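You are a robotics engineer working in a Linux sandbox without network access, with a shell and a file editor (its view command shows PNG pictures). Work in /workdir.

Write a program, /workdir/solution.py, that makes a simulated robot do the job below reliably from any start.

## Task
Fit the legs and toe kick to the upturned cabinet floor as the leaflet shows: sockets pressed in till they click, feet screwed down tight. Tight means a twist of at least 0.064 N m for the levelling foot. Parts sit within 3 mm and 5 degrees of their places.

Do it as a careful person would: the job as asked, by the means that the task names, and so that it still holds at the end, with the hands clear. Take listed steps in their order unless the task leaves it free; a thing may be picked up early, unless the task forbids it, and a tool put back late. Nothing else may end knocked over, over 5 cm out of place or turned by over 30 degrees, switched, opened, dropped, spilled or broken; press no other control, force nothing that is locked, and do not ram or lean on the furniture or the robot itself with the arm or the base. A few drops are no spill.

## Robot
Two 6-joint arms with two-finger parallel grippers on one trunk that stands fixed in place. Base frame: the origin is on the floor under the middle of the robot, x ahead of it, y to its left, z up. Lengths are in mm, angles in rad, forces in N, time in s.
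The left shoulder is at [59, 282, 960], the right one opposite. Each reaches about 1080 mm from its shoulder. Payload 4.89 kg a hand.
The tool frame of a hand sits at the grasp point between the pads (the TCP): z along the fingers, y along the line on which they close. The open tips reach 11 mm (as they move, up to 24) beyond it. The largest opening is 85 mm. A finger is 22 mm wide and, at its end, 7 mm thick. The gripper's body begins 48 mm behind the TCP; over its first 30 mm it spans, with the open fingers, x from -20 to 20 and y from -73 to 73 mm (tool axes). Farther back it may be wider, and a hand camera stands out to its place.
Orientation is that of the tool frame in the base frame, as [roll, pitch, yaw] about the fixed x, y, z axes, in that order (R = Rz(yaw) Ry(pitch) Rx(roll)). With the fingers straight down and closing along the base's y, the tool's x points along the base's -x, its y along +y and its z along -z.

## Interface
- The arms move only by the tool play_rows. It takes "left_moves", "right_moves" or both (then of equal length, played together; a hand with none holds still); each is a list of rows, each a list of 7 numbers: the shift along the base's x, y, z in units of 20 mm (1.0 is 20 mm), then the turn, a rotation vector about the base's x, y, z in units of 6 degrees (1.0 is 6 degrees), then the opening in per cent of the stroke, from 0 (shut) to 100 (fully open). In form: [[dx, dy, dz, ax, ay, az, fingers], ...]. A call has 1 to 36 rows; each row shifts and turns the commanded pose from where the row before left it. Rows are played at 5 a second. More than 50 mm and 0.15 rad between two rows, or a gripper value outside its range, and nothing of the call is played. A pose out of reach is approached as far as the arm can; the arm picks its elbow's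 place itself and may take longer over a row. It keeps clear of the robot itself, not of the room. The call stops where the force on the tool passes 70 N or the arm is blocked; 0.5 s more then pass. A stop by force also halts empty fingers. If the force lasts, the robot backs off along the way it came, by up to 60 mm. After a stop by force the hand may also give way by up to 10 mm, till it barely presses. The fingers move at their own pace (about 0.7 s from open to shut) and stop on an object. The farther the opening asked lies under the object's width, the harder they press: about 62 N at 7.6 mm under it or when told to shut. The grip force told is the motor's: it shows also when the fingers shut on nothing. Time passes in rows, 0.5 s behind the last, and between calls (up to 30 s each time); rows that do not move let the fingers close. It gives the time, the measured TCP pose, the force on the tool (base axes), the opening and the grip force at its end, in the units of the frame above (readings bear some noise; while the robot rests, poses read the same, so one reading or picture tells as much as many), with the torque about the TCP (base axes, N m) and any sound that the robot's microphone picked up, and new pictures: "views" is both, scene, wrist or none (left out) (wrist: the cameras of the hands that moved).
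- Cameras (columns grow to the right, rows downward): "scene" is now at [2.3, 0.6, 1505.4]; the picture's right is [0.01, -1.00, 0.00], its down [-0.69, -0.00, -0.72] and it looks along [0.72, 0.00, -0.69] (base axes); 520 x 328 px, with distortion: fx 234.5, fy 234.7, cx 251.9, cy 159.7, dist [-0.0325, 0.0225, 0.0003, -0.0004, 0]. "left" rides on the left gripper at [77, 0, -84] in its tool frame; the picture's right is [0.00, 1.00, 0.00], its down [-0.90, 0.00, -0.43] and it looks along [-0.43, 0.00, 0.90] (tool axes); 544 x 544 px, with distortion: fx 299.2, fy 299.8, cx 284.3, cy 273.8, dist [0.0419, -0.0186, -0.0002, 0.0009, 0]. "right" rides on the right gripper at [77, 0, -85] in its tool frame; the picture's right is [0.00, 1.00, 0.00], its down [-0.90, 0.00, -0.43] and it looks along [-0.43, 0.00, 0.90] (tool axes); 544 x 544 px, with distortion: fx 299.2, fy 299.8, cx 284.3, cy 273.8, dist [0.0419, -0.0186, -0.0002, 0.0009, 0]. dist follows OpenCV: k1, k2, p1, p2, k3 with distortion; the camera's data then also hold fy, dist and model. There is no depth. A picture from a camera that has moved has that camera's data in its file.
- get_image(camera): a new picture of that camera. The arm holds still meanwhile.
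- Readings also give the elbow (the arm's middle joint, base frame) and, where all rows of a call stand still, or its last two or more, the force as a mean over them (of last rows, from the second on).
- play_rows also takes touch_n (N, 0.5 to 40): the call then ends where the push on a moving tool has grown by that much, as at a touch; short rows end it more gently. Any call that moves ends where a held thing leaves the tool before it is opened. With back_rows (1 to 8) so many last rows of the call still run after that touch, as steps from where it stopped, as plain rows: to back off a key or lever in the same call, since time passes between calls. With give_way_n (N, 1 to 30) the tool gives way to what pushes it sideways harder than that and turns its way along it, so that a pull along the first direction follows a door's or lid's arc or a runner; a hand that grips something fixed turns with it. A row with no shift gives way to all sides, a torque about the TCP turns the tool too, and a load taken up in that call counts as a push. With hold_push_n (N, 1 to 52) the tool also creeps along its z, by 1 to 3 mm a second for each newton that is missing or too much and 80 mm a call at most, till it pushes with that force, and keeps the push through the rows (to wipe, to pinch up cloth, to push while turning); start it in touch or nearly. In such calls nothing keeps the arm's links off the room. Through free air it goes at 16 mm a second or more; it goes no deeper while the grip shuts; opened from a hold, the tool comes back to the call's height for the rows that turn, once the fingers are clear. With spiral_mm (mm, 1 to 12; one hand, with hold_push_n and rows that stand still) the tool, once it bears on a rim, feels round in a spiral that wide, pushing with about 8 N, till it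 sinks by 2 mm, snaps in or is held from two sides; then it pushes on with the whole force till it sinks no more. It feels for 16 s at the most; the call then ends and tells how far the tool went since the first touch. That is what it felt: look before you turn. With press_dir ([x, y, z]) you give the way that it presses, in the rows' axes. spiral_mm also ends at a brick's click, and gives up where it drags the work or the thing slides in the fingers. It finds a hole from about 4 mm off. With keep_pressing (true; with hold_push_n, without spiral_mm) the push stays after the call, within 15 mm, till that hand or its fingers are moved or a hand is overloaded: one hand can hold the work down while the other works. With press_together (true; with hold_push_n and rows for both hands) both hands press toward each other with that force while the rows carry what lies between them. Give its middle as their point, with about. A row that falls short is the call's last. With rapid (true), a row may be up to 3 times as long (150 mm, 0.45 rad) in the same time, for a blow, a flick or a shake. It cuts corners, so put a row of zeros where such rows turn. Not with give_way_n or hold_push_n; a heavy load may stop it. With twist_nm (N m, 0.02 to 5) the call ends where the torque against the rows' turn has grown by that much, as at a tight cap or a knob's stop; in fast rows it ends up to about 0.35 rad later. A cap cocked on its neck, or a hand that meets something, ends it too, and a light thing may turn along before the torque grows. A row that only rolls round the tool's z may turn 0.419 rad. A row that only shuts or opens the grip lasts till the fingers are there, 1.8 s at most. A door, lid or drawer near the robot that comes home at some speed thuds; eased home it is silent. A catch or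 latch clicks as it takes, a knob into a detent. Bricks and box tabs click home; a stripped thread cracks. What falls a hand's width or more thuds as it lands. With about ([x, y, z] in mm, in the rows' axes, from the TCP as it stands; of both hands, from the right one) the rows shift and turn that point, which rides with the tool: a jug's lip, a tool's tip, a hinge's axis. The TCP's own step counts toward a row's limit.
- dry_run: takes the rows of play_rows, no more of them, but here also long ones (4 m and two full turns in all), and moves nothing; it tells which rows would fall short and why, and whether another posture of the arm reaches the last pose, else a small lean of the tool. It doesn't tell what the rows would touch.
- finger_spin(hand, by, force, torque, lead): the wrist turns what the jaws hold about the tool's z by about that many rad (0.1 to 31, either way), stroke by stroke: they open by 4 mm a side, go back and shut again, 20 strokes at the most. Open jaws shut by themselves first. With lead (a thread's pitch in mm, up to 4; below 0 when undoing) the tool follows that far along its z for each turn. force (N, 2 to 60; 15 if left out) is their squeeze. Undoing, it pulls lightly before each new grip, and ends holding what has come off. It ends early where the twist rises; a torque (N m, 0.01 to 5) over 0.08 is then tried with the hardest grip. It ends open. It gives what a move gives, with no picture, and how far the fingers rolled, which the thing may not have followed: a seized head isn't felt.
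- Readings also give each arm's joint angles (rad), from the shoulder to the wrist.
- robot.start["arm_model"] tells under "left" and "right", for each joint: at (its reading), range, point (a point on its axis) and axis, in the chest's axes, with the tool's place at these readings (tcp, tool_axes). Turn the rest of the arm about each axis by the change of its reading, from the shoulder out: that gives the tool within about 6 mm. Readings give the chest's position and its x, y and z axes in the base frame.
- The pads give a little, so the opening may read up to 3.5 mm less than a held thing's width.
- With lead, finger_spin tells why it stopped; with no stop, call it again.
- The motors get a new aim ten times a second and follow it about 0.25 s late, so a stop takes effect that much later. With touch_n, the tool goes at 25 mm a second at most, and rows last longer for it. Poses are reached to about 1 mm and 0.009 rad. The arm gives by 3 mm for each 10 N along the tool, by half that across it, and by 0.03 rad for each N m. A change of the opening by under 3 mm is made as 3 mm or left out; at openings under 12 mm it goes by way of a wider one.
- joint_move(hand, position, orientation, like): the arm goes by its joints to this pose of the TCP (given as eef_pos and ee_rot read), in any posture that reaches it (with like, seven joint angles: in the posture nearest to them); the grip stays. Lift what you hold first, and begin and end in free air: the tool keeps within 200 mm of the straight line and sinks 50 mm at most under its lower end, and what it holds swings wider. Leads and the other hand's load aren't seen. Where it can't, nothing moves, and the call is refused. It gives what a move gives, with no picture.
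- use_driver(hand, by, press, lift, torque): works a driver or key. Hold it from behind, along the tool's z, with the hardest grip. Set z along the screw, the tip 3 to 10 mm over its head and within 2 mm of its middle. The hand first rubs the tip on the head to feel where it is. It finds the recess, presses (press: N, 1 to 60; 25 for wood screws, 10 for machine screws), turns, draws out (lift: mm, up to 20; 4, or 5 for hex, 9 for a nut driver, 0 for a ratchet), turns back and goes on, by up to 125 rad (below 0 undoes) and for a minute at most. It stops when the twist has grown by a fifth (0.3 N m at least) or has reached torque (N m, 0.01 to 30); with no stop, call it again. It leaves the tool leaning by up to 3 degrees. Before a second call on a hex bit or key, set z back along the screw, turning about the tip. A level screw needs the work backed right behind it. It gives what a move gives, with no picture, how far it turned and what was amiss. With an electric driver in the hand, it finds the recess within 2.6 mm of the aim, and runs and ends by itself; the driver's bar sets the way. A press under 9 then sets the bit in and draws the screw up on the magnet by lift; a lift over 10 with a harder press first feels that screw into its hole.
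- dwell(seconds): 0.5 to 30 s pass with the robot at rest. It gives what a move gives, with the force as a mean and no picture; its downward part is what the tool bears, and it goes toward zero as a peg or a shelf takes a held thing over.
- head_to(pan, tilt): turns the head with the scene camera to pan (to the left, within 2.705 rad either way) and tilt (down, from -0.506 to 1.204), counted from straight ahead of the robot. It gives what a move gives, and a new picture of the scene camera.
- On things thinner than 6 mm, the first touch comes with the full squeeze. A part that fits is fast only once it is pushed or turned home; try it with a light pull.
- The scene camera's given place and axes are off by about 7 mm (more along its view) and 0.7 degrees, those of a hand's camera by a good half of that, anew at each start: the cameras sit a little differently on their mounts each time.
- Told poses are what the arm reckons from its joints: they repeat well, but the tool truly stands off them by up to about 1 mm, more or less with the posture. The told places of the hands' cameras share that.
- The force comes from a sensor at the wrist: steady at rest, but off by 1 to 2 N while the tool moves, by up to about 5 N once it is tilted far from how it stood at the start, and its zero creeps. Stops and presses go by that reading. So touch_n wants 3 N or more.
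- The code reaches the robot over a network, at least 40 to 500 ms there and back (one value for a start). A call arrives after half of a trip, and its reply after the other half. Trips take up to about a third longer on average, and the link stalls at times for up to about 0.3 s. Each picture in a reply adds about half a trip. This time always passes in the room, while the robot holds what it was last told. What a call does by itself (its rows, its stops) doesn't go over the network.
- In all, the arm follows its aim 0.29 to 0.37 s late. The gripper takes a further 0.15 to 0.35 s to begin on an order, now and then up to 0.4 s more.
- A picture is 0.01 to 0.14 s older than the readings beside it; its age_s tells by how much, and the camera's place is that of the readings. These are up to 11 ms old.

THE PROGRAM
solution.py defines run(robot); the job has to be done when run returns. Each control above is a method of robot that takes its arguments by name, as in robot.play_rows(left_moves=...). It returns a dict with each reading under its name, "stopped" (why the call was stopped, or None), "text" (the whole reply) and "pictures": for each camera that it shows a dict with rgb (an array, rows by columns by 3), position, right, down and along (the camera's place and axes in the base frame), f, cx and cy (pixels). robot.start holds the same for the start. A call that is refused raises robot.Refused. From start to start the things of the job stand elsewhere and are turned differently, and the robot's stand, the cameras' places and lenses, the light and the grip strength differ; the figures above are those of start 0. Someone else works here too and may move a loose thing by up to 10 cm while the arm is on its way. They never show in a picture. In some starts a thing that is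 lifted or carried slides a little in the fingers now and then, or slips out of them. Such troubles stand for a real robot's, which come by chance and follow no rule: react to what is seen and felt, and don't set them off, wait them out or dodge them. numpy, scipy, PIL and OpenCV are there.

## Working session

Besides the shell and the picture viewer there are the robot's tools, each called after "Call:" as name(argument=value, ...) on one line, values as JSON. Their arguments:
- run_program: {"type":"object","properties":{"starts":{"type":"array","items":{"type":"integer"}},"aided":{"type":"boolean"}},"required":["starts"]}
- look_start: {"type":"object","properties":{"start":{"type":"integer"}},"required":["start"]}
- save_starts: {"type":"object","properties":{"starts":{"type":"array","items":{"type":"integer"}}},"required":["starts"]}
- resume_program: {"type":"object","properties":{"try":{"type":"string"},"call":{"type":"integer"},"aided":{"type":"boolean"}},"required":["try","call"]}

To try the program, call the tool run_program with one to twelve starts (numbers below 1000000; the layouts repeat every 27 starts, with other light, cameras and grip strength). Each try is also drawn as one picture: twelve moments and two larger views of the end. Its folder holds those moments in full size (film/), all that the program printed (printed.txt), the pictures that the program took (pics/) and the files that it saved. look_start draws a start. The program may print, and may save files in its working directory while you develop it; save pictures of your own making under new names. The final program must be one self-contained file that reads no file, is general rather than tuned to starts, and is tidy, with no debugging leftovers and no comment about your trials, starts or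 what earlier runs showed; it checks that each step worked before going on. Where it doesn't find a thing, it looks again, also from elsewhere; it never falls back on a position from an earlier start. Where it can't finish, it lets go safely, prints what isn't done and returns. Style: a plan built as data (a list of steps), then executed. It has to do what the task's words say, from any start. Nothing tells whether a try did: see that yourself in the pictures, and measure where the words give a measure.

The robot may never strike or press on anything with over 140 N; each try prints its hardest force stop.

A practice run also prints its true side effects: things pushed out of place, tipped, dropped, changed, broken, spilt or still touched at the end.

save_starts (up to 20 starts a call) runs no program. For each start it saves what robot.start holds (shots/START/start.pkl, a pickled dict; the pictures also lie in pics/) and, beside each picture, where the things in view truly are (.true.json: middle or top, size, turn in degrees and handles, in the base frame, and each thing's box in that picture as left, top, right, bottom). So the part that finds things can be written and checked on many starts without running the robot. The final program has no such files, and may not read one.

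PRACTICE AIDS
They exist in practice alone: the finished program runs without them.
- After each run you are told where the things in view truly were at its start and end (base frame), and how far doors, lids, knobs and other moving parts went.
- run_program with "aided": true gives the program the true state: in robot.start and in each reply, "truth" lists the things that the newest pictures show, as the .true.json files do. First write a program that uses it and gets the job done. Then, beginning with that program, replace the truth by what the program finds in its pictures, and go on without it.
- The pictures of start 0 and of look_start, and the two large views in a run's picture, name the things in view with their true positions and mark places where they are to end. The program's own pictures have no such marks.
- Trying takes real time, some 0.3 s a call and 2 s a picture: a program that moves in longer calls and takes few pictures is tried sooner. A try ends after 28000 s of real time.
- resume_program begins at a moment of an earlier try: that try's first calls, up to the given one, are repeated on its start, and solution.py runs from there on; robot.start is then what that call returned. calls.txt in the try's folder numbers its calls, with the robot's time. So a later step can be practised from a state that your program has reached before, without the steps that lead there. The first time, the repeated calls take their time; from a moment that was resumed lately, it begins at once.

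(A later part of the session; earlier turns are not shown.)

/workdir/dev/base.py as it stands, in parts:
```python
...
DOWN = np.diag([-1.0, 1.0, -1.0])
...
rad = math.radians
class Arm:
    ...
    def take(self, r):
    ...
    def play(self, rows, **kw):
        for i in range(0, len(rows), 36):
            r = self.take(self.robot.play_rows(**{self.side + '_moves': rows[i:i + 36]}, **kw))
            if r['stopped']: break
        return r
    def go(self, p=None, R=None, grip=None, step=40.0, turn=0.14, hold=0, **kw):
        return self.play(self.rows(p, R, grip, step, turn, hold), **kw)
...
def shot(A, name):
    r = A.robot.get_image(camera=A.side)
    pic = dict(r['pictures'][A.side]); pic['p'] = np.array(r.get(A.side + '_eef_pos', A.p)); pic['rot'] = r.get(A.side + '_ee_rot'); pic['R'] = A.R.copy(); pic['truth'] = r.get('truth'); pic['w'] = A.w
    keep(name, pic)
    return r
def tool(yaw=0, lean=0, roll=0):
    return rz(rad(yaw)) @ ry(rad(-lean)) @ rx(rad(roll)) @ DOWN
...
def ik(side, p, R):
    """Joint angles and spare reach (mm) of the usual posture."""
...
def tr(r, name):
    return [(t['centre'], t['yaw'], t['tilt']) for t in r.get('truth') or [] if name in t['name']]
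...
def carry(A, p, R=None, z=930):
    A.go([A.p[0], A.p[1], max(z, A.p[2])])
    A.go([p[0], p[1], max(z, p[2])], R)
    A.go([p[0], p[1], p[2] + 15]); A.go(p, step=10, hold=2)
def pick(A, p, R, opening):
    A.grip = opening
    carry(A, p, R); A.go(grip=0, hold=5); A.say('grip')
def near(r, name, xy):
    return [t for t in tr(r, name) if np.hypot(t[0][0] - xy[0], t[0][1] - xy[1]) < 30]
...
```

Call:
run_program(starts=[1,2,4,5,6,11,13,14,17,19,20,22], aided=true)

```text
start 1: the program ran to its end; ended at 41 s after 42 calls; force stops 0; side effects: none; picture: runs/008_start1/film.png
truly, at the start (base frame, mm): toe kick board middle [775.0, 431.0, 801.0], turned 180.0 degrees; cabinet leg middle [938.0, -218.0, 793.0], turned -173.0 degrees; cabinet leg middle [830.0, -290.0, 793.0], turned -90.0 degrees; cabinet leg middle [906.0, -386.0, 793.0], turned -95.0 degrees; cabinet leg middle [835.0, -348.0, 793.0], turned 64.0 degrees; toe kick clip middle [856.0, 249.0, 766.0], turned 66.0 degrees; toe kick clip middle [938.0, 324.0, 766.0], turned -107.0 degrees; leg socket middle [612.0, 253.0, 770.0], turned -12.0 degrees; levelling foot middle [652.0, -291.0, 768.0], turned 44.0 degrees; leg socket middle [660.0, 350.0, 770.0], turned -90.0 degrees; levelling foot middle [737.0, -383.0, 768.0], turned -40.0 degrees; leg socket middle [776.0, 246.0, 770.0], turned 0.0 degrees; levelling foot middle [738.0, -176.0, 768.0], turned -3.0 degrees; leg socket middle [768.0, 481.0, 760.0], turned -177.0 degrees; levelling foot middle [946.0, -287.0, 768.0], turned -126.0 degrees; cabinet floor panel middle [775.0, 30.0, 759.0], turned -90.0 degrees
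truly, at the end (base frame, mm): toe kick board middle [775.0, 431.0, 801.0], turned 180.0 degrees; cabinet leg middle [938.0, -218.0, 793.0], turned -173.0 degrees; cabinet leg middle [830.0, -290.0, 793.0], turned -90.0 degrees; toe kick clip middle [856.0, 249.0, 766.0], turned 66.0 degrees; toe kick clip middle [938.0, 324.0, 766.0], turned -107.0 degrees; leg socket middle [612.0, 253.0, 770.0], turned -12.0 degrees; levelling foot middle [652.0, -291.0, 768.0], turned 44.0 degrees; leg socket middle [660.0, 350.0, 770.0], turned -90.0 degrees; levelling foot middle [737.0, -383.0, 768.0], turned -40.0 degrees; leg socket middle [776.0, 246.0, 770.0], turned 0.0 degrees; levelling foot middle [738.0, -176.0, 768.0], turned -3.0 degrees; leg socket middle [768.0, 481.0, 760.0], turned -177.0 degrees; levelling foot middle [946.0, -287.0, 768.0], turned -126.0 degrees; cabinet floor panel middle [775.0, 30.0, 759.0], turned -90.0 degrees; leg parts board middle [775.0, 30.0, 756.0], turned -90.0 degrees; cabinet leg leaflet middle [1065.0, 30.0, 873.0], turned -90.0 degrees

start 2: the program ran to its end; ended at 34 s after 42 calls; force stops 1, the hardest at 96 N; side effects: none; picture: runs/008_start2/film.png
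truly, at the start (base frame, mm): toe kick board middle [775.0, 381.0, 801.0], turned 180.0 degrees; cabinet leg middle [845.0, -207.0, 792.0], turned 5.0 degrees; cabinet leg middle [830.0, -340.0, 793.0], turned -90.0 degrees; cabinet leg middle [997.0, -297.0, 756.0], turned -100.0 degrees; cabinet leg middle [905.0, -381.0, 793.0], turned 52.0 degrees; toe kick clip middle [846.0, 215.0, 766.0], turned -111.0 degrees; toe kick clip middle [877.0, 282.0, 766.0], turned 80.0 degrees; leg socket middle [660.0, 205.0, 770.0], turned -90.0 degrees; levelling foot middle [640.0, -214.0, 768.0], turned -166.0 degrees; leg socket middle [616.0, 296.0, 770.0], turned 3.0 degrees; levelling foot middle [605.0, -385.0, 768.0], turned 111.0 degrees; leg socket middle [974.0, 292.0, 760.0], turned 120.0 degrees; levelling foot middle [777.0, -221.0, 768.0], turned -59.0 degrees; leg socket middle [728.0, 316.0, 770.0], turned -4.0 degrees; levelling foot middle [766.0, -369.0, 768.0], turned 5.0 degrees; cabinet floor panel middle [775.0, -20.0, 759.0], turned -90.0 degrees
truly, at the end (base frame, mm): toe kick board middle [775.0, 381.0, 801.0], turned 180.0 degrees; cabinet leg middle [845.0, -207.0, 792.0], turned 5.0 degrees; cabinet leg middle [830.0, -340.0, 793.0], turned -90.0 degrees; cabinet leg middle [997.0, -297.0, 756.0], turned -100.0 degrees; cabinet leg middle [905.0, -381.0, 793.0], turned 52.0 degrees; toe kick clip middle [846.0, 215.0, 766.0], turned -111.0 degrees; toe kick clip middle [877.0, 282.0, 766.0], turned 80.0 degrees; leg socket middle [660.0, 205.0, 770.0], turned -90.0 degrees; levelling foot middle [640.0, -214.0, 768.0], turned -166.0 degrees; leg socket middle [616.0, 296.0, 770.0], turned 3.0 degrees; levelling foot middle [605.0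, -385.0, 768.0], turned 111.0 degrees; leg socket middle [974.0, 292.0, 760.0], turned 120.0 degrees; levelling foot middle [777.0, -221.0, 768.0], turned -59.0 degrees; leg socket middle [728.0, 316.0, 770.0], turned -4.0 degrees; levelling foot middle [766.0, -369.0, 768.0], turned 5.0 degrees; cabinet floor panel middle [775.0, -20.0, 759.0], turned -90.0 degrees

start 4: the program ran to its end; ended at 49 s after 42 calls; force stops 0; side effects: none; picture: runs/008_start4/film.png
truly, at the start (base frame, mm): toe kick board middle [775.0, 331.0, 801.0], turned 180.0 degrees; cabinet leg middle [992.0, -468.0, 756.0], turned -89.0 degrees; cabinet leg middle [830.0, -390.0, 793.0], turned -90.0 degrees; cabinet leg middle [733.0, -489.0, 793.0], turned 160.0 degrees; cabinet leg middle [799.0, -466.0, 793.0], turned 172.0 degrees; toe kick clip middle [945.0, 256.0, 766.0], turned -81.0 degrees; toe kick clip middle [861.0, 393.0, 762.0], turned -19.0 degrees; leg socket middle [660.0, 155.0, 770.0], turned -90.0 degrees; levelling foot middle [634.0, -312.0, 768.0], turned -66.0 degrees; leg socket middle [660.0, 250.0, 770.0], turned -90.0 degrees; levelling foot middle [615.0, -473.0, 768.0], turned 95.0 degrees; leg socket middle [826.0, 139.0, 769.0], turned -26.0 degrees; levelling foot middle [780.0, -313.0, 768.0], turned 175.0 degrees; leg socket middle [750.0, 250.0, 770.0], turned -90.0 degrees; levelling foot middle [775.0, -392.0, 768.0], turned -177.0 degrees; cabinet floor panel middle [775.0, -70.0, 759.0], turned -90.0 degrees
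truly, at the end (base frame, mm): toe kick board middle [775.0, 331.0, 801.0], turned 180.0 degrees; cabinet leg middle [992.0, -468.0, 756.0], turned -89.0 degrees; cabinet leg middle [830.0, -390.0, 793.0], turned -90.0 degrees; cabinet leg middle [733.0, -489.0, 793.0], turned 160.0 degrees; cabinet leg middle [799.0, -466.0, 793.0], turned 172.0 degrees; toe kick clip middle [945.0, 256.0, 766.0], turned -81.0 degrees; toe kick clip middle [861.0, 393.0, 762.0], turned -19.0 degrees; leg socket middle [660.0, 155.0, 770.0], turned -90.0 degrees; levelling foot middle [634.0, -312.0, 768.0], turned -66.0 degrees; leg socket middle [660.0, 250.0, 770.0], turned -90.0 degrees; levelling foot middle [615.0, -473.0, 768.0], turned 95.0 degrees; leg socket middle [826.0, 139.0, 769.0], turned -26.0 degrees; levelling foot middle [780.0, -313.0, 768.0], turned 175.0 degrees; leg socket middle [750.0, 250.0, 770.0], turned -90.0 degrees; levelling foot middle [775.0, -392.0, 768.0], turned -177.0 degrees; cabinet hinge middle [682.0, 742.0, 835.0], turned 179.0 degrees

start 5: the program ran to its end; ended at 53 s after 42 calls; force stops 0; side effects: none; picture: runs/008_start5/film.png
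truly, at the start (base frame, mm): toe kick board middle [825.0, 331.0, 801.0], turned 180.0 degrees; cabinet leg middle [1090.0, -432.0, 756.0], turned -94.0 degrees; cabinet leg middle [886.0, -429.0, 793.0], turned -36.0 degrees; cabinet leg middle [944.0, -263.0, 792.0], turned -10.0 degrees; cabinet leg middle [740.0, -390.0, 793.0], turned 179.0 degrees; toe kick clip middle [957.0, 148.0, 766.0], turned -136.0 degrees; toe kick clip middle [943.0, 278.0, 766.0], turned -95.0 degrees; leg socket middle [710.0, 155.0, 770.0], turned -90.0 degrees; levelling foot middle [670.0, -303.0, 768.0], turned 93.0 degrees; leg socket middle [727.0, 246.0, 770.0], turned -171.0 degrees; levelling foot middle [684.0, -459.0, 768.0], turned -143.0 degrees; leg socket middle [800.0, 155.0, 770.0], turned -90.0 degrees; levelling foot middle [820.0, -463.0, 768.0], turned 92.0 degrees; leg socket middle [815.0, 240.0, 770.0], turned 44.0 degrees; levelling foot middle [818.0, -302.0, 768.0], turned -152.0 degrees
truly, at the end (base frame, mm): toe kick board middle [825.0, 331.0, 801.0], turned 180.0 degrees; cabinet leg middle [1090.0, -432.0, 756.0], turned -94.0 degrees; cabinet leg middle [944.0, -263.0, 792.0], turned -10.0 degrees; cabinet leg middle [740.0, -390.0, 793.0], turned 179.0 degrees; toe kick clip middle [957.0, 148.0, 766.0], turned -136.0 degrees; toe kick clip middle [943.0, 278.0, 766.0], turned -95.0 degrees; leg socket middle [710.0, 155.0, 770.0], turned -90.0 degrees; levelling foot middle [670.0, -303.0, 768.0], turned 93.0 degrees; leg socket middle [727.0, 246.0, 770.0], turned -171.0 degrees; leg socket middle [800.0, 155.0, 770.0], turned -90.0 degrees; leg socket middle [815.0, 240.0, 770.0], turned 44.0 degrees; levelling foot middle [818.0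, -302.0, 768.0], turned -152.0 degrees; cabinet floor panel middle [825.0, -70.0, 759.0], turned -90.0 degrees; leg parts board middle [825.0, -70.0, 756.0], turned -90.0 degrees; cabinet leg leaflet middle [1115.0, -70.0, 873.0], turned -90.0 degrees; cabinet hinge middle [732.0, 742.0, 835.0], turned 179.0 degrees

start 6: the program ran to its end; ended at 39 s after 42 calls; force stops 0; side effects: none; picture: runs/008_start6/film.png
truly, at the start (base frame, mm): toe kick board middle [825.0, 331.0, 801.0], turned 180.0 degrees; cabinet leg middle [688.0, -448.0, 793.0], turned 141.0 degrees; cabinet leg middle [880.0, -390.0, 793.0], turned -90.0 degrees; cabinet leg middle [900.0, -439.0, 793.0], turned -9.0 degrees; cabinet leg middle [951.0, -253.0, 792.0], turned -105.0 degrees; toe kick clip middle [973.0, 131.0, 766.0], turned -179.0 degrees; toe kick clip middle [965.0, 216.0, 766.0], turned 95.0 degrees; leg socket middle [710.0, 155.0, 770.0], turned -90.0 degrees; levelling foot middle [678.0, -361.0, 768.0], turned -19.0 degrees; leg socket middle [710.0, 250.0, 770.0], turned -90.0 degrees; levelling foot middle [814.0, -466.0, 768.0], turned 28.0 degrees; leg socket middle [866.0, 155.0, 769.0], turned -21.0 degrees; levelling foot middle [790.0, -300.0, 768.0], turned -90.0 degrees; leg socket middle [800.0, 250.0, 770.0], turned -90.0 degrees; levelling foot middle [1015.0, -397.0, 764.0], turned 113.0 degrees; cabinet floor panel middle [825.0, -70.0, 759.0], turned -90.0 degrees
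truly, at the end (base frame, mm): toe kick board middle [825.0, 331.0, 801.0], turned 180.0 degrees; cabinet leg middle [688.0, -448.0, 793.0], turned 141.0 degrees; cabinet leg middle [951.0, -253.0, 792.0], turned -105.0 degrees; toe kick clip middle [973.0, 131.0, 766.0], turned -179.0 degrees; toe kick clip middle [965.0, 216.0, 766.0], turned 95.0 degrees; leg socket middle [710.0, 155.0, 770.0], turned -90.0 degrees; levelling foot middle [678.0, -361.0, 768.0], turned -19.0 degrees; leg socket middle [710.0, 250.0, 770.0], turned -90.0 degrees; leg socket middle [866.0, 155.0, 769.0], turned -21.0 degrees; levelling foot middle [790.0, -300.0, 768.0], turned -90.0 degrees; leg socket middle [800.0, 250.0, 770.0], turned -90.0 degrees; levelling foot middle [1015.0, -397.0, 764.0], turned 113.0 degrees; cabinet floor panel middle [825.0, -70.0, 759.0], turned -90.0 degrees; leg parts board middle [825.0, -70.0, 756.0], turned -90.0 degrees; cabinet leg leaflet middle [1115.0, -70.0, 873.0], turned -90.0 degrees; cabinet hinge middle [732.0, 742.0, 835.0], turned 179.0 degrees

start 11: the program ran to its end; ended at 45 s after 42 calls; force stops 1, the hardest at 97 N; side effects: none; picture: runs/008_start11/film.png
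truly, at the start (base frame, mm): toe kick board middle [775.0, 331.0, 801.0], turned 180.0 degrees; cabinet leg middle [912.0, -263.0, 792.0], turned -60.0 degrees; cabinet leg middle [793.0, -392.0, 793.0], turned -44.0 degrees; cabinet leg middle [939.0, -321.0, 793.0], turned -41.0 degrees; cabinet leg middle [607.0, -302.0, 793.0], turned 177.0 degrees; toe kick clip middle [901.0, 133.0, 766.0], turned 137.0 degrees; toe kick clip middle [873.0, 250.0, 766.0], turned -90.0 degrees; leg socket middle [697.0, 125.0, 769.0], turned 66.0 degrees; levelling foot middle [714.0, -369.0, 768.0], turned 87.0 degrees; leg socket middle [617.0, 222.0, 769.0], turned 81.0 degrees; levelling foot middle [637.0, -441.0, 768.0], turned -91.0 degrees; leg socket middle [792.0, 136.0, 770.0], turned 162.0 degrees; levelling foot middle [885.0, -483.0, 768.0], turned -56.0 degrees; leg socket middle [750.0, 250.0, 770.0], turned -90.0 degrees; levelling foot middle [742.0, -265.0, 768.0], turned -158.0 degrees; cabinet floor panel middle [775.0, -70.0, 759.0], turned -90.0 degrees
truly, at the end (base frame, mm): toe kick board middle [775.0, 331.0, 801.0], turned 180.0 degrees; cabinet leg middle [912.0, -263.0, 792.0], turned -60.0 degrees; cabinet leg middle [793.0, -392.0, 793.0], turned -44.0 degrees; cabinet leg middle [939.0, -321.0, 793.0], turned -41.0 degrees; cabinet leg middle [607.0, -302.0, 793.0], turned 177.0 degrees; toe kick clip middle [901.0, 133.0, 766.0], turned 137.0 degrees; toe kick clip middle [873.0, 250.0, 766.0], turned -90.0 degrees; leg socket middle [697.0, 125.0, 769.0], turned 66.0 degrees; levelling foot middle [714.0, -369.0, 768.0], turned 87.0 degrees; leg socket middle [617.0, 222.0, 769.0], turned 81.0 degrees; levelling foot middle [637.0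, -441.0, 768.0], turned -91.0 degrees; leg socket middle [792.0, 136.0, 770.0], turned 162.0 degrees; levelling foot middle [885.0, -483.0, 768.0], turned -56.0 degrees; leg socket middle [750.0, 250.0, 770.0], turned -90.0 degrees; levelling foot middle [742.0, -265.0, 768.0], turned -158.0 degrees; cabinet floor panel middle [775.0, -70.0, 759.0], turned -90.0 degrees

start 13: the program ran to its end; ended at 49 s after 42 calls; force stops 0; side effects: none; picture: runs/008_start13/film.png
truly, at the start (base frame, mm): toe kick board middle [825.0, 381.0, 801.0], turned 180.0 degrees; cabinet leg middle [1079.0, -357.0, 756.0], turned -95.0 degrees; cabinet leg middle [880.0, -340.0, 793.0], turned -90.0 degrees; cabinet leg middle [915.0, -408.0, 793.0], turned 103.0 degrees; cabinet leg middle [654.0, -346.0, 793.0], turned 99.0 degrees; toe kick clip middle [764.0, 434.0, 762.0], turned -91.0 degrees; toe kick clip middle [962.0, 300.0, 766.0], turned -144.0 degrees; leg socket middle [751.0, 207.0, 769.0], turned -96.0 degrees; levelling foot middle [749.0, -438.0, 768.0], turned -178.0 degrees; leg socket middle [867.0, 194.0, 769.0], turned -102.0 degrees; levelling foot middle [713.0, -252.0, 768.0], turned 136.0 degrees; leg socket middle [710.0, 300.0, 770.0], turned -52.0 degrees; levelling foot middle [799.0, -321.0, 768.0], turned -48.0 degrees; leg socket middle [800.0, 300.0, 770.0], turned -90.0 degrees; levelling foot middle [924.0, -196.0, 768.0], turned 1.0 degrees; cabinet floor panel middle [825.0, -20.0, 759.0], turned -90.0 degrees
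truly, at the end (base frame, mm): toe kick board middle [825.0, 381.0, 801.0], turned 180.0 degrees; cabinet leg middle [1079.0, -357.0, 756.0], turned -95.0 degrees; cabinet leg middle [880.0, -340.0, 793.0], turned -90.0 degrees; cabinet leg middle [654.0, -346.0, 793.0], turned 99.0 degrees; toe kick clip middle [962.0, 300.0, 766.0], turned -144.0 degrees; leg socket middle [751.0, 207.0, 769.0], turned -96.0 degrees; leg socket middle [867.0, 194.0, 769.0], turned -102.0 degrees; levelling foot middle [713.0, -252.0, 768.0], turned 136.0 degrees; leg socket middle [710.0, 300.0, 770.0], turned -52.0 degrees; levelling foot middle [799.0, -321.0, 768.0], turned -48.0 degrees; leg socket middle [800.0, 300.0, 770.0], turned -90.0 degrees; levelling foot middle [924.0, -196.0, 768.0], turned 1.0 degrees; cabinet floor panel middle [825.0, -20.0, 759.0], turned -90.0 degrees; leg parts board middle [825.0, -20.0, 756.0], turned -90.0 degrees; cabinet leg leaflet middle [1115.0, -20.0, 873.0], turned -90.0 degrees

start 14: the program ran to its end; ended at 44 s after 42 calls; force stops 0; side effects: none; picture: runs/008_start14/film.png
truly, at the start (base frame, mm): toe kick board middle [775.0, 431.0, 801.0], turned 180.0 degrees; cabinet leg middle [836.0, -380.0, 793.0], turned 55.0 degrees; cabinet leg middle [830.0, -290.0, 793.0], turned -90.0 degrees; cabinet leg middle [841.0, -164.0, 792.0], turned 27.0 degrees; cabinet leg middle [779.0, -232.0, 793.0], turned 21.0 degrees; toe kick clip middle [917.0, 225.0, 766.0], turned 57.0 degrees; toe kick clip middle [912.0, 329.0, 766.0], turned -21.0 degrees; leg socket middle [660.0, 255.0, 770.0], turned -90.0 degrees; levelling foot middle [631.0, -202.0, 768.0], turned 1.0 degrees; leg socket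 middle [660.0, 350.0, 770.0], turned -90.0 degrees; levelling foot middle [711.0, -250.0, 768.0], turned 149.0 degrees; leg socket middle [587.0, 184.0, 760.0], turned 90.0 degrees; levelling foot middle [686.0, -362.0, 768.0], turned -160.0 degrees; leg socket middle [759.0, 367.0, 770.0], turned -87.0 degrees; levelling foot middle [965.0, -338.0, 764.0], turned 171.0 degrees; cabinet floor panel middle [775.0, 30.0, 759.0], turned -90.0 degrees
truly, at the end (base frame, mm): toe kick board middle [775.0, 431.0, 801.0], turned 180.0 degrees; cabinet leg middle [830.0, -290.0, 793.0], turned -90.0 degrees; cabinet leg middle [841.0, -164.0, 792.0], turned 27.0 degrees; cabinet leg middle [779.0, -232.0, 793.0], turned 21.0 degrees; toe kick clip middle [917.0, 225.0, 766.0], turned 57.0 degrees; toe kick clip middle [912.0, 329.0, 766.0], turned -21.0 degrees; leg socket middle [660.0, 255.0, 770.0], turned -90.0 degrees; levelling foot middle [631.0, -202.0, 768.0], turned 1.0 degrees; leg socket middle [660.0, 350.0, 770.0], turned -90.0 degrees; levelling foot middle [711.0, -250.0, 768.0], turned 149.0 degrees; leg socket middle [587.0, 184.0, 760.0], turned 90.0 degrees; levelling foot middle [686.0, -362.0, 768.0], turned -160.0 degrees; leg socket middle [759.0, 367.0, 770.0], turned -87.0 degrees; levelling foot middle [965.0, -338.0, 764.0], turned 171.0 degrees; cabinet floor panel middle [775.0, 30.0, 759.0], turned -90.0 degrees; leg parts board middle [775.0, 30.0, 756.0], turned -90.0 degrees

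start 17: the program ran to its end; ended at 47 s after 42 calls; force stops 0; side effects: none; picture: runs/008_start17/film.png
truly, at the start (base frame, mm): toe kick board middle [775.0, 431.0, 801.0], turned 180.0 degrees; cabinet leg middle [943.0, -351.0, 793.0], turned 68.0 degrees; cabinet leg middle [830.0, -290.0, 793.0], turned -90.0 degrees; cabinet leg middle [900.0, -200.0, 793.0], turned -90.0 degrees; cabinet leg middle [1020.0, -246.0, 756.0], turned 97.0 degrees; toe kick clip middle [873.0, 255.0, 766.0], turned -90.0 degrees; toe kick clip middle [862.0, 336.0, 766.0], turned 56.0 degrees; leg socket middle [660.0, 255.0, 770.0], turned -90.0 degrees; levelling foot middle [860.0, -375.0, 768.0], turned -74.0 degrees; leg socket middle [588.0, 343.0, 765.0], turned 111.0 degrees; levelling foot middle [653.0, -243.0, 768.0], turned -158.0 degrees; leg socket middle [772.0, 289.0, 770.0], turned 38.0 degrees; levelling foot middle [631.0, -344.0, 768.0], turned 131.0 degrees; leg socket middle [959.0, 359.0, 764.0], turned 62.0 degrees; levelling foot middle [741.0, -235.0, 768.0], turned -171.0 degrees; cabinet floor panel middle [775.0, 30.0, 759.0], turned -90.0 degrees
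truly, at the end (base frame, mm): toe kick board middle [775.0, 431.0, 801.0], turned 180.0 degrees; cabinet leg middle [943.0, -351.0, 793.0], turned 68.0 degrees; cabinet leg middle [830.0, -290.0, 793.0], turned -90.0 degrees; cabinet leg middle [900.0, -200.0, 793.0], turned -90.0 degrees; cabinet leg middle [1020.0, -246.0, 756.0], turned 97.0 degrees; toe kick clip middle [873.0, 255.0, 766.0], turned -90.0 degrees; toe kick clip middle [862.0, 336.0, 766.0], turned 56.0 degrees; leg socket middle [660.0, 255.0, 770.0], turned -90.0 degrees; leg socket middle [588.0, 343.0, 765.0], turned 111.0 degrees; levelling foot middle [653.0, -243.0, 768.0], turned -158.0 degrees; leg socket middle [772.0, 289.0, 770.0], turned 38.0 degrees; levelling foot middle [631.0, -344.0, 768.0], turned 131.0 degrees; leg socket middle [959.0, 359.0, 764.0], turned 62.0 degrees; levelling foot middle [741.0, -235.0, 768.0], turned -171.0 degrees; cabinet floor panel middle [775.0, 30.0, 759.0], turned -90.0 degrees; leg parts board middle [775.0, 30.0, 756.0], turned -90.0 degrees

start 19: the program ran to its end; ended at 60 s after 42 calls; force stops 0; side effects: none; picture: runs/008_start19/film.png
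truly, at the start (base frame, mm): toe kick board middle [775.0, 381.0, 801.0], turned 180.0 degrees; cabinet leg middle [645.0, -314.0, 793.0], turned 118.0 degrees; cabinet leg middle [830.0, -340.0, 793.0], turned -90.0 degrees; cabinet leg middle [796.0, -217.0, 792.0], turned -141.0 degrees; cabinet leg middle [890.0, -202.0, 792.0], turned -94.0 degrees; toe kick clip middle [897.0, 176.0, 766.0], turned 117.0 degrees; toe kick clip middle [873.0, 300.0, 766.0], turned -90.0 degrees; leg socket middle [605.0, 220.0, 765.0], turned 179.0 degrees; levelling foot middle [734.0, -436.0, 768.0], turned -72.0 degrees; leg socket middle [944.0, 287.0, 769.0], turned -103.0 degrees; levelling foot middle [747.0, -336.0, 768.0], turned -143.0 degrees; leg socket middle [750.0, 205.0, 770.0], turned -90.0 degrees; levelling foot middle [646.0, -402.0, 768.0], turned 85.0 degrees; leg socket middle [750.0, 300.0, 770.0], turned -90.0 degrees; levelling foot middle [929.0, -430.0, 768.0], turned -12.0 degrees; cabinet floor panel middle [775.0, -20.0, 759.0], turned -90.0 degrees
truly, at the end (base frame, mm): toe kick board middle [775.0, 381.0, 801.0], turned 180.0 degrees; cabinet leg middle [645.0, -314.0, 793.0], turned 118.0 degrees; cabinet leg middle [830.0, -340.0, 793.0], turned -90.0 degrees; cabinet leg middle [796.0, -217.0, 792.0], turned -141.0 degrees; cabinet leg middle [890.0, -202.0, 792.0], turned -94.0 degrees; toe kick clip middle [897.0, 176.0, 766.0], turned 117.0 degrees; toe kick clip middle [873.0, 300.0, 766.0], turned -90.0 degrees; leg socket middle [605.0, 220.0, 765.0], turned 179.0 degrees; levelling foot middle [734.0, -436.0, 768.0], turned -72.0 degrees; leg socket middle [944.0, 287.0, 769.0], turned -103.0 degrees; levelling foot middle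 [747.0, -336.0, 768.0], turned -143.0 degrees; leg socket middle [750.0, 205.0, 770.0], turned -90.0 degrees; levelling foot middle [646.0, -402.0, 768.0], turned 85.0 degrees; leg socket middle [750.0, 300.0, 770.0], turned -90.0 degrees; levelling foot middle [929.0, -430.0, 768.0], turned -12.0 degrees; cabinet hinge middle [682.0, 792.0, 835.0], turned 179.0 degrees

start 20: the program ran to its end; ended at 36 s after 42 calls; force stops 1, the hardest at 100 N; side effects: none; picture: runs/008_start20/film.png
truly, at the start (base frame, mm): toe kick board middle [775.0, 331.0, 801.0], turned 180.0 degrees; cabinet leg middle [752.0, -360.0, 793.0], turned 68.0 degrees; cabinet leg middle [830.0, -390.0, 793.0], turned -90.0 degrees; cabinet leg middle [873.0, -452.0, 793.0], turned -2.0 degrees; cabinet leg middle [875.0, -262.0, 792.0], turned 60.0 degrees; toe kick clip middle [589.0, 152.0, 763.0], turned -9.0 degrees; toe kick clip middle [919.0, 271.0, 766.0], turned -100.0 degrees; leg socket middle [735.0, 140.0, 770.0], turned 154.0 degrees; levelling foot middle [655.0, -300.0, 768.0], turned -90.0 degrees; leg socket middle [605.0, 253.0, 769.0], turned 123.0 degrees; levelling foot middle [661.0, -450.0, 768.0], turned 92.0 degrees; leg socket middle [925.0, 133.0, 769.0], turned -88.0 degrees; levelling foot middle [758.0, -296.0, 768.0], turned 179.0 degrees; leg socket middle [790.0, 238.0, 770.0], turned -40.0 degrees; levelling foot middle [747.0, -425.0, 768.0], turned -162.0 degrees; cabinet floor panel middle [775.0, -70.0, 759.0], turned -90.0 degrees
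truly, at the end (base frame, mm): toe kick board middle [775.0, 331.0, 801.0], turned 180.0 degrees; cabinet leg middle [752.0, -360.0, 793.0], turned 68.0 degrees; cabinet leg middle [830.0, -390.0, 793.0], turned -90.0 degrees; cabinet leg middle [873.0, -452.0, 793.0], turned -2.0 degrees; cabinet leg middle [875.0, -262.0, 792.0], turned 60.0 degrees; toe kick clip middle [589.0, 152.0, 763.0], turned -9.0 degrees; toe kick clip middle [919.0, 271.0, 766.0], turned -100.0 degrees; leg socket middle [735.0, 140.0, 770.0], turned 154.0 degrees; levelling foot middle [655.0, -300.0, 768.0], turned -90.0 degrees; leg socket middle [605.0, 253.0, 769.0], turned 123.0 degrees; levelling foot middle [661.0, -450.0, 768.0], turned 92.0 degrees; leg socket middle [925.0, 133.0, 769.0], turned -88.0 degrees; levelling foot middle [758.0, -296.0, 768.0], turned 179.0 degrees; leg socket middle [790.0, 238.0, 770.0], turned -40.0 degrees; levelling foot middle [747.0, -425.0, 768.0], turned -162.0 degrees; cabinet floor panel middle [775.0, -70.0, 759.0], turned -90.0 degrees

start 22: the program ran to its end; ended at 36 s after 42 calls; force stops 1, the hardest at 92 N; side effects: none; picture: runs/008_start22/film.png
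truly, at the start (base frame, mm): toe kick board middle [775.0, 381.0, 801.0], turned 180.0 degrees; cabinet leg middle [608.0, -170.0, 792.0], turned 179.0 degrees; cabinet leg middle [797.0, -370.0, 793.0], turned -77.0 degrees; cabinet leg middle [643.0, -417.0, 793.0], turned -85.0 degrees; cabinet leg middle [824.0, -431.0, 793.0], turned -52.0 degrees; toe kick clip middle [825.0, 210.0, 766.0], turned 33.0 degrees; toe kick clip middle [896.0, 279.0, 766.0], turned 179.0 degrees; leg socket middle [589.0, 196.0, 764.0], turned -124.0 degrees; levelling foot middle [606.0, -278.0, 768.0], turned -42.0 degrees; leg socket middle [660.0, 300.0, 770.0], turned -90.0 degrees; levelling foot middle [703.0, -433.0, 768.0], turned -7.0 degrees; leg socket middle [750.0, 205.0, 770.0], turned -90.0 degrees; levelling foot middle [701.0, -222.0, 768.0], turned -36.0 degrees; leg socket middle [750.0, 300.0, 770.0], turned -90.0 degrees; levelling foot middle [724.0, -314.0, 768.0], turned 89.0 degrees; cabinet floor panel middle [775.0, -20.0, 759.0], turned -90.0 degrees
truly, at the end (base frame, mm): toe kick board middle [775.0, 381.0, 801.0], turned 180.0 degrees; cabinet leg middle [608.0, -170.0, 792.0], turned 179.0 degrees; cabinet leg middle [797.0, -370.0, 793.0], turned -77.0 degrees; cabinet leg middle [643.0, -417.0, 793.0], turned -85.0 degrees; cabinet leg middle [824.0, -431.0, 793.0], turned -52.0 degrees; toe kick clip middle [825.0, 210.0, 766.0], turned 33.0 degrees; toe kick clip middle [896.0, 279.0, 766.0], turned 179.0 degrees; leg socket middle [589.0, 196.0, 764.0], turned -124.0 degrees; levelling foot middle [606.0, -278.0, 768.0], turned -42.0 degrees; leg socket middle [660.0, 300.0, 770.0], turned -90.0 degrees; levelling foot middle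 [703.0, -433.0, 768.0], turned -7.0 degrees; leg socket middle [750.0, 205.0, 770.0], turned -90.0 degrees; levelling foot middle [701.0, -222.0, 768.0], turned -36.0 degrees; leg socket middle [750.0, 300.0, 770.0], turned -90.0 degrees; levelling foot middle [724.0, -314.0, 768.0], turned 89.0 degrees; cabinet floor panel middle [775.0, -20.0, 759.0], turned -90.0 degrees
```

```bash
cd /workdir; ls -ld --time-style=full-iso runs/*
```

```text
drwxr-xr-x 3 agent agent 4096 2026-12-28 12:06:15.150792106 +0000 runs/003_start2
drwxr-xr-x 4 agent agent 4096 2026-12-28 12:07:49.282795547 +0000 runs/004_start0
drwxr-xr-x 4 agent agent 4096 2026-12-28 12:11:09.578802867 +0000 runs/005_start0
drwxr-xr-x 4 agent agent 4096 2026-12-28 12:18:19.950818597 +0000 runs/006_start0
drwxr-xr-x 4 agent agent 4096 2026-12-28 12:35:15.150855702 +0000 runs/007_start0
drwxr-xr-x 4 agent agent 4096 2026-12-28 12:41:17.110868931 +0000 runs/008_start1
drwxr-xr-x 4 agent agent 4096 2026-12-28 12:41:16.610868913 +0000 runs/008_start11
drwxr-xr-x 4 agent agent 4096 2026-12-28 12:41:38.390869709 +0000 runs/008_start13
drwxr-xr-x 4 agent agent 4096 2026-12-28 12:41:55.722870342 +0000 runs/008_start14
drwxr-xr-x 4 agent agent 4096 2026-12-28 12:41:20.626887163 +0000 runs/008_start17
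drwxr-xr-x 4 agent agent 4096 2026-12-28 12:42:01.310870546 +0000 runs/008_start19
drwxr-xr-x 4 agent agent 4096 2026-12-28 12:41:50.102870137 +0000 runs/008_start2
drwxr-xr-x 4 agent agent 4096 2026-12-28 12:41:30.318869414 +0000 runs/008_start20
drwxr-xr-x 4 agent agent 4096 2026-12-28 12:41:32.818869505 +0000 runs/008_start22
drwxr-xr-x 4 agent agent 4096 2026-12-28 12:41:20.838869067 +0000 runs/008_start4
drwxr-xr-x 4 agent agent 4096 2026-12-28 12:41:39.258869741 +0000 runs/008_start5
drwxr-xr-x 4 agent agent 4096 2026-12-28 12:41:51.678870194 +0000 runs/008_start6
```

```bash
cd /workdir; cat runs/008_start2/calls.txt | tr '\n' ';'; python3 - <<'E'
import pickle,numpy as np
for s in (2,11,20,22,4):
    S=pickle.load(open(f'/workdir/runs/008_start{s}/shots.pkl','rb'))
    print(s,[(k[0]+k[-4:],*np.round(v['p']).astype(int).tolist()) for k,v in S.items()])
print([t for t in pickle.load(open('/workdir/runs/008_start5/things.pkl','rb')) if 'leaflet' in t['name']])
E
```

```text
1 2.3 s play_rows;2 2.3 s get_image;3 4.1 s play_rows;4 4.1 s get_image;5 5.8 s play_rows;6 5.9 s get_image;7 6.8 s play_rows;8 6.9 s get_image;9 7.9 s play_rows;10 8.0 s get_image;11 8.9 s play_rows;12 9.0 s get_image;13 9.9 s play_rows;14 10.0 s get_image;15 10.9 s play_rows;16 11.0 s get_image;17 11.9 s play_rows;18 12.0 s get_image;19 12.9 s play_rows;20 13.0 s get_image;21 13.9 s play_rows;22 14.0 s get_image;23 14.9 s play_rows;24 17.0 s play_rows;25 17.0 s get_image;26 18.8 s play_rows;27 18.8 s get_image;28 20.6 s play_rows;29 20.7 s get_image;30 22.6 s play_rows;31 22.7 s get_image;32 24.6 s play_rows;33 24.7 s get_image;34 26.6 s play_rows;35 26.7 s get_image;36 28.6 s play_rows;37 28.7 s get_image;38 30.2 s play_rows;39 30.3 s get_image;40 32.0 s play_rows;41 32.1 s get_image;42 34.4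 s play_rows;2 [('lcal0', 780, 70, 950), ('lcal1', 780, 70, 950), ('lcal2', 780, 69, 949), ('lsur0', 780, 68, 950), ('lsur1', 779, 69, 949), ('lsur2', 779, 69, 949), ('lsur3', 779, 69, 949), ('lear0', 780, 69, 950), ('lear1', 780, 68, 950), ('lear2', 780, 68, 950), ('lear3', 780, 68, 950), ('rcal0', 780, -73, 951), ('rcal1', 780, -67, 949), ('rcal2', 763, -65, 947), ('rsur0', 689, -249, 962), ('rsur1', 690, -450, 960), ('rsur2', 920, -440, 960), ('rsur3', 910, -240, 960), ('rear0', 974, -298, 885), ('rear1', 845, -207, 885)]
11 [('lcal0', 780, 70, 950), ('lcal1', 780, 70, 950), ('lcal2', 779, 69, 950), ('lsur0', 779, 69, 950), ('lsur1', 778, 69, 950), ('lsur2', 778, 69, 950), ('lsur3', 778, 69, 950), ('lear0', 778, 69, 950), ('lear1', 779, 68, 950), ('lear2', 779, 68, 950), ('lear3', 778, 67, 949), ('rcal0', 779, -73, 950), ('rcal1', 780, -66, 949), ('rcal2', 765, -66, 948), ('rsur0', 688, -249, 960), ('rsur1', 690, -450, 960), ('rsur2', 920, -440, 960), ('rsur3', 910, -240, 960), ('rear0', 911, -263, 885), ('rear1', 794, -392, 885)]
20 [('lcal0', 779, 69, 950), ('lcal1', 780, 70, 950), ('lcal2', 780, 69, 950), ('lsur0', 780, 70, 950), ('lsur1', 779, 70, 950), ('lsur2', 779, 70, 950), ('lsur3', 779, 70, 950), ('lear0', 780, 69, 950), ('lear1', 780, 68, 950), ('lear2', 779, 68, 950), ('lear3', 778, 68, 950), ('rcal0', 780, -73, 951), ('rcal1', 780, -67, 948), ('rcal2', 763, -64, 945), ('rsur0', 688, -249, 963), ('rsur1', 690, -450, 960), ('rsur2', 920, -440, 960), ('rsur3', 910, -240, 960), ('rear0', 829, -390, 885), ('rear1', 752, -361, 885)]
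22 [('lcal0', 779, 71, 950), ('lcal1', 780, 70, 951), ('lcal2', 780, 69, 951), ('lsur0', 780, 69, 951), ('lsur1', 779, 69, 951), ('lsur2', 779, 70, 951), ('lsur3', 779, 70, 951), ('lear0', 779, 69, 950), ('lear1', 779, 69, 950), ('lear2', 779, 69, 950), ('lear3', 778, 69, 950), ('rcal0', 780, -73, 950), ('rcal1', 780, -67, 950), ('rcal2', 762, -64, 947), ('rsur0', 690, -249, 963), ('rsur1', 690, -450, 959), ('rsur2', 920, -440, 960), ('rsur3', 910, -240, 960), ('rear0', 797, -370, 884), ('rear1', 607, -170, 886)]
4 [('lcal0', 780, 70, 950), ('lcal1', 780, 70, 950), ('lcal2', 780, 70, 950), ('lsur0', 690, 250, 960), ('lsur1', 690, 450, 960), ('lsur2', 920, 440, 960), ('lsur3', 910, 240, 961), ('lear0', 944, 257, 884), ('lear1', 861, 393, 885), ('lear2', 660, 154, 885), ('lear3', 660, 250, 885), ('rcal0', 780, -69, 949), ('rcal1', 780, -70, 950), ('rcal2', 780, -70, 950), ('rsur0', 690, -251, 960), ('rsur1', 690, -450, 960), ('rsur2', 920, -439, 960), ('rsur3', 910, -240, 960), ('rear0', 980, -468, 884), ('rear1', 830, -390, 885)]
[{'name': 'cabinet leg leaflet', 'centre': [1115.0, -70.0, 873.0], 'size': [420.0, 193.0, 265.0], 'yaw': -90.0, 'tilt': 0, 'foot_top_z': [740.0, 1005.0]}]
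```

View /workdir/runs/008_start2/film.png

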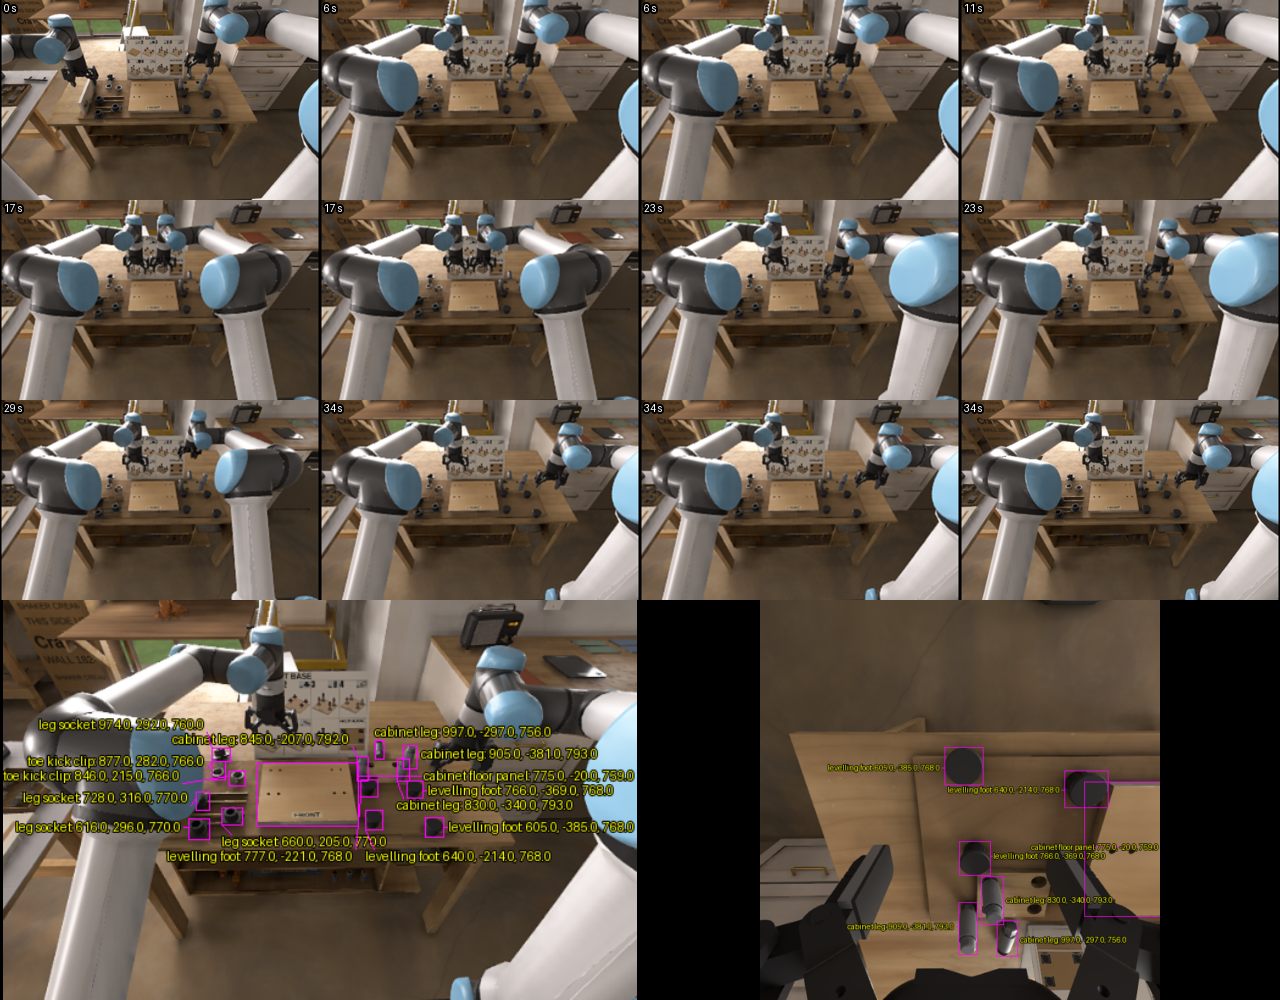

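```bash
cd /workdir; python3 - <<'E'
exec(open('dev/base.py').read())
for s in (2,4):
    S=pickle.load(open(f'/workdir/runs/008_start{s}/shots.pkl','rb'))
    print(s,[(k[0]+k[-4:],round(math.degrees(math.atan2(-v['R'][1,0],-v['R'][0,0]))),round(math.degrees(ik('left' if k[0]=='l' else 'right',v['p'],v['R'])[0][6]))) for k,v in S.items() if 'cal' in k or 'sur0' in k])
E
```

```text
2 [('lcal0', 0, 16), ('lcal1', -90, -74), ('lcal2', 168, -175), ('lsur0', 169, -175), ('rcal0', 1, 15), ('rcal1', 90, -73), ('rcal2', -2, 19), ('rsur0', -2, 5)]
4 [('lcal0', 0, 16), ('lcal1', -90, -74), ('lcal2', 90, 106), ('lsur0', 0, 3), ('rcal0', 0, 16), ('rcal1', 90, -74), ('rcal2', -90, 106), ('rsur0', 0, 3)]
```

```bash
cd /workdir; grep -n finger_spin runs/007_start0/calls.txt; cat > dev/e6.py <<'E'
def turn(A, ang, n, axis_xy=None, lead=3.0, hold=0, **kw):
    dz = -lead * ang / (2 * math.pi)
    rows = [[0, 0, dz / n / 20, 0, 0, -ang / n / rad(6), A.grip]] * n + [[0, 0, 0, 0, 0, 0, A.grip]] * hold
    return A.play(rows, **kw)
def state(A, xy):
    r = A.robot.get_image(camera='scene')
    print('      ', near(r, 'foot', xy), tr(r, 'panel'))
def brief(A, tag):
    r = A.r
    print(tag, 't=%.1f' % r['clock'], A.p.round(1), 'q6 %.1f' % math.degrees(r[A.side + '_joint angles'][6]), 'F', A.f, 'Tz %.3f' % A.t[2], A.w, r[A.side + '_grip_force'], (r['stopped'] or '')[:70], r.get('heard', ''))
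def run(robot):
    L, A = Arm(robot, 'left'), Arm(robot, 'right')
    r = robot.dwell(seconds=0.5); A.take(r); L.take(r); A.grip = 52
    xy = [805, -125]; z0 = A.p[2]
    brief(A, 'start')
    total = 0
    def stroke(a, n):
        nonlocal total
        turn(A, a, n, twist_nm=0.15); total += a; brief(A, 'turn %.2f' % total)
    def back(a):
        A.play([[0, 0, 0, 0, 0, 0, 76]] + [[0, 0, 0, 0, 0, 0.4 / rad(6), 76]] * int(a / 0.4) + [[0, 0, 0, 0, 0, 0, 76], [0, 0, 0, 0, 0, 0, 52]]); A.grip = 52; brief(A, 'back')
    stroke(2.8, 7); state(A, xy)
    back(5.61); stroke(5.6, 14); state(A, xy)
    back(5.61); stroke(5.6, 14); state(A, xy)
    back(5.61); stroke(3.6, 9); state(A, xy)
    for i in range(30):
        turn(A, 0.07, 1, hold=3); total += 0.07; brief(A, 'step %.2f' % total)
        if abs(A.t[2]) > 0.4: break
    state(A, xy)
    A.go(grip=76); brief(A, 'open'); A.go(grip=52); brief(A, 'shut')
    for i in range(4):
        turn(A, 0.02, 1, hold=3); brief(A, 'again')
    state(A, xy)
    A.go(grip=80); A.go(A.p + [0, 0, 70]); carry(A, [650, -300, 1000], DOWN)
    # second foot with a leaning tool
    R = tool(30, 20); xy = [806, 85]
    pick(A, [668, -401, 790], R, 80)
    carry(A, [*xy, 908], R, 950); print(near(shot(A, 'foot'), 'foot', xy))
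    A.go(A.p - [0, 0, 25], step=3, touch_n=4); brief(A, 'touch'); state(A, xy)
    A.go(A.p - [0, 0, 2], hold=2); brief(A, 'load')
    A.grip = 52
    turn(A, 0.84, 6); brief(A, 'turn'); total = 0.84
    for k in range(12):
        A.play([[0, 0, 0, 0, 0, 0, 76]] + [[0, 0, 0, 0, 0, 0.14 / rad(6), 76]] * 14 + [[0, 0, 0, 0, 0, 0, 76], [0, 0, 0, 0, 0, 0, 52]]); brief(A, 'back')
        r = turn(A, 1.96, 14, twist_nm=0.15); brief(A, 'lean turn')
        if r['stopped']: break
    state(A, xy)
    A.go(grip=80); A.go(A.p + [0, 0, 70]); carry(A, [650, -300, 1000], DOWN)
    r = robot.get_image(camera='scene'); print(tr(r, 'panel'), tr(r, 'clip'), tr(r, 'foot'))
E
cat dev/base.py dev/e6.py > solution.py
```

```text
127:127 336.8 s finger_spin
129:129 379.5 s finger_spin
131:131 393.6 s finger_spin
```

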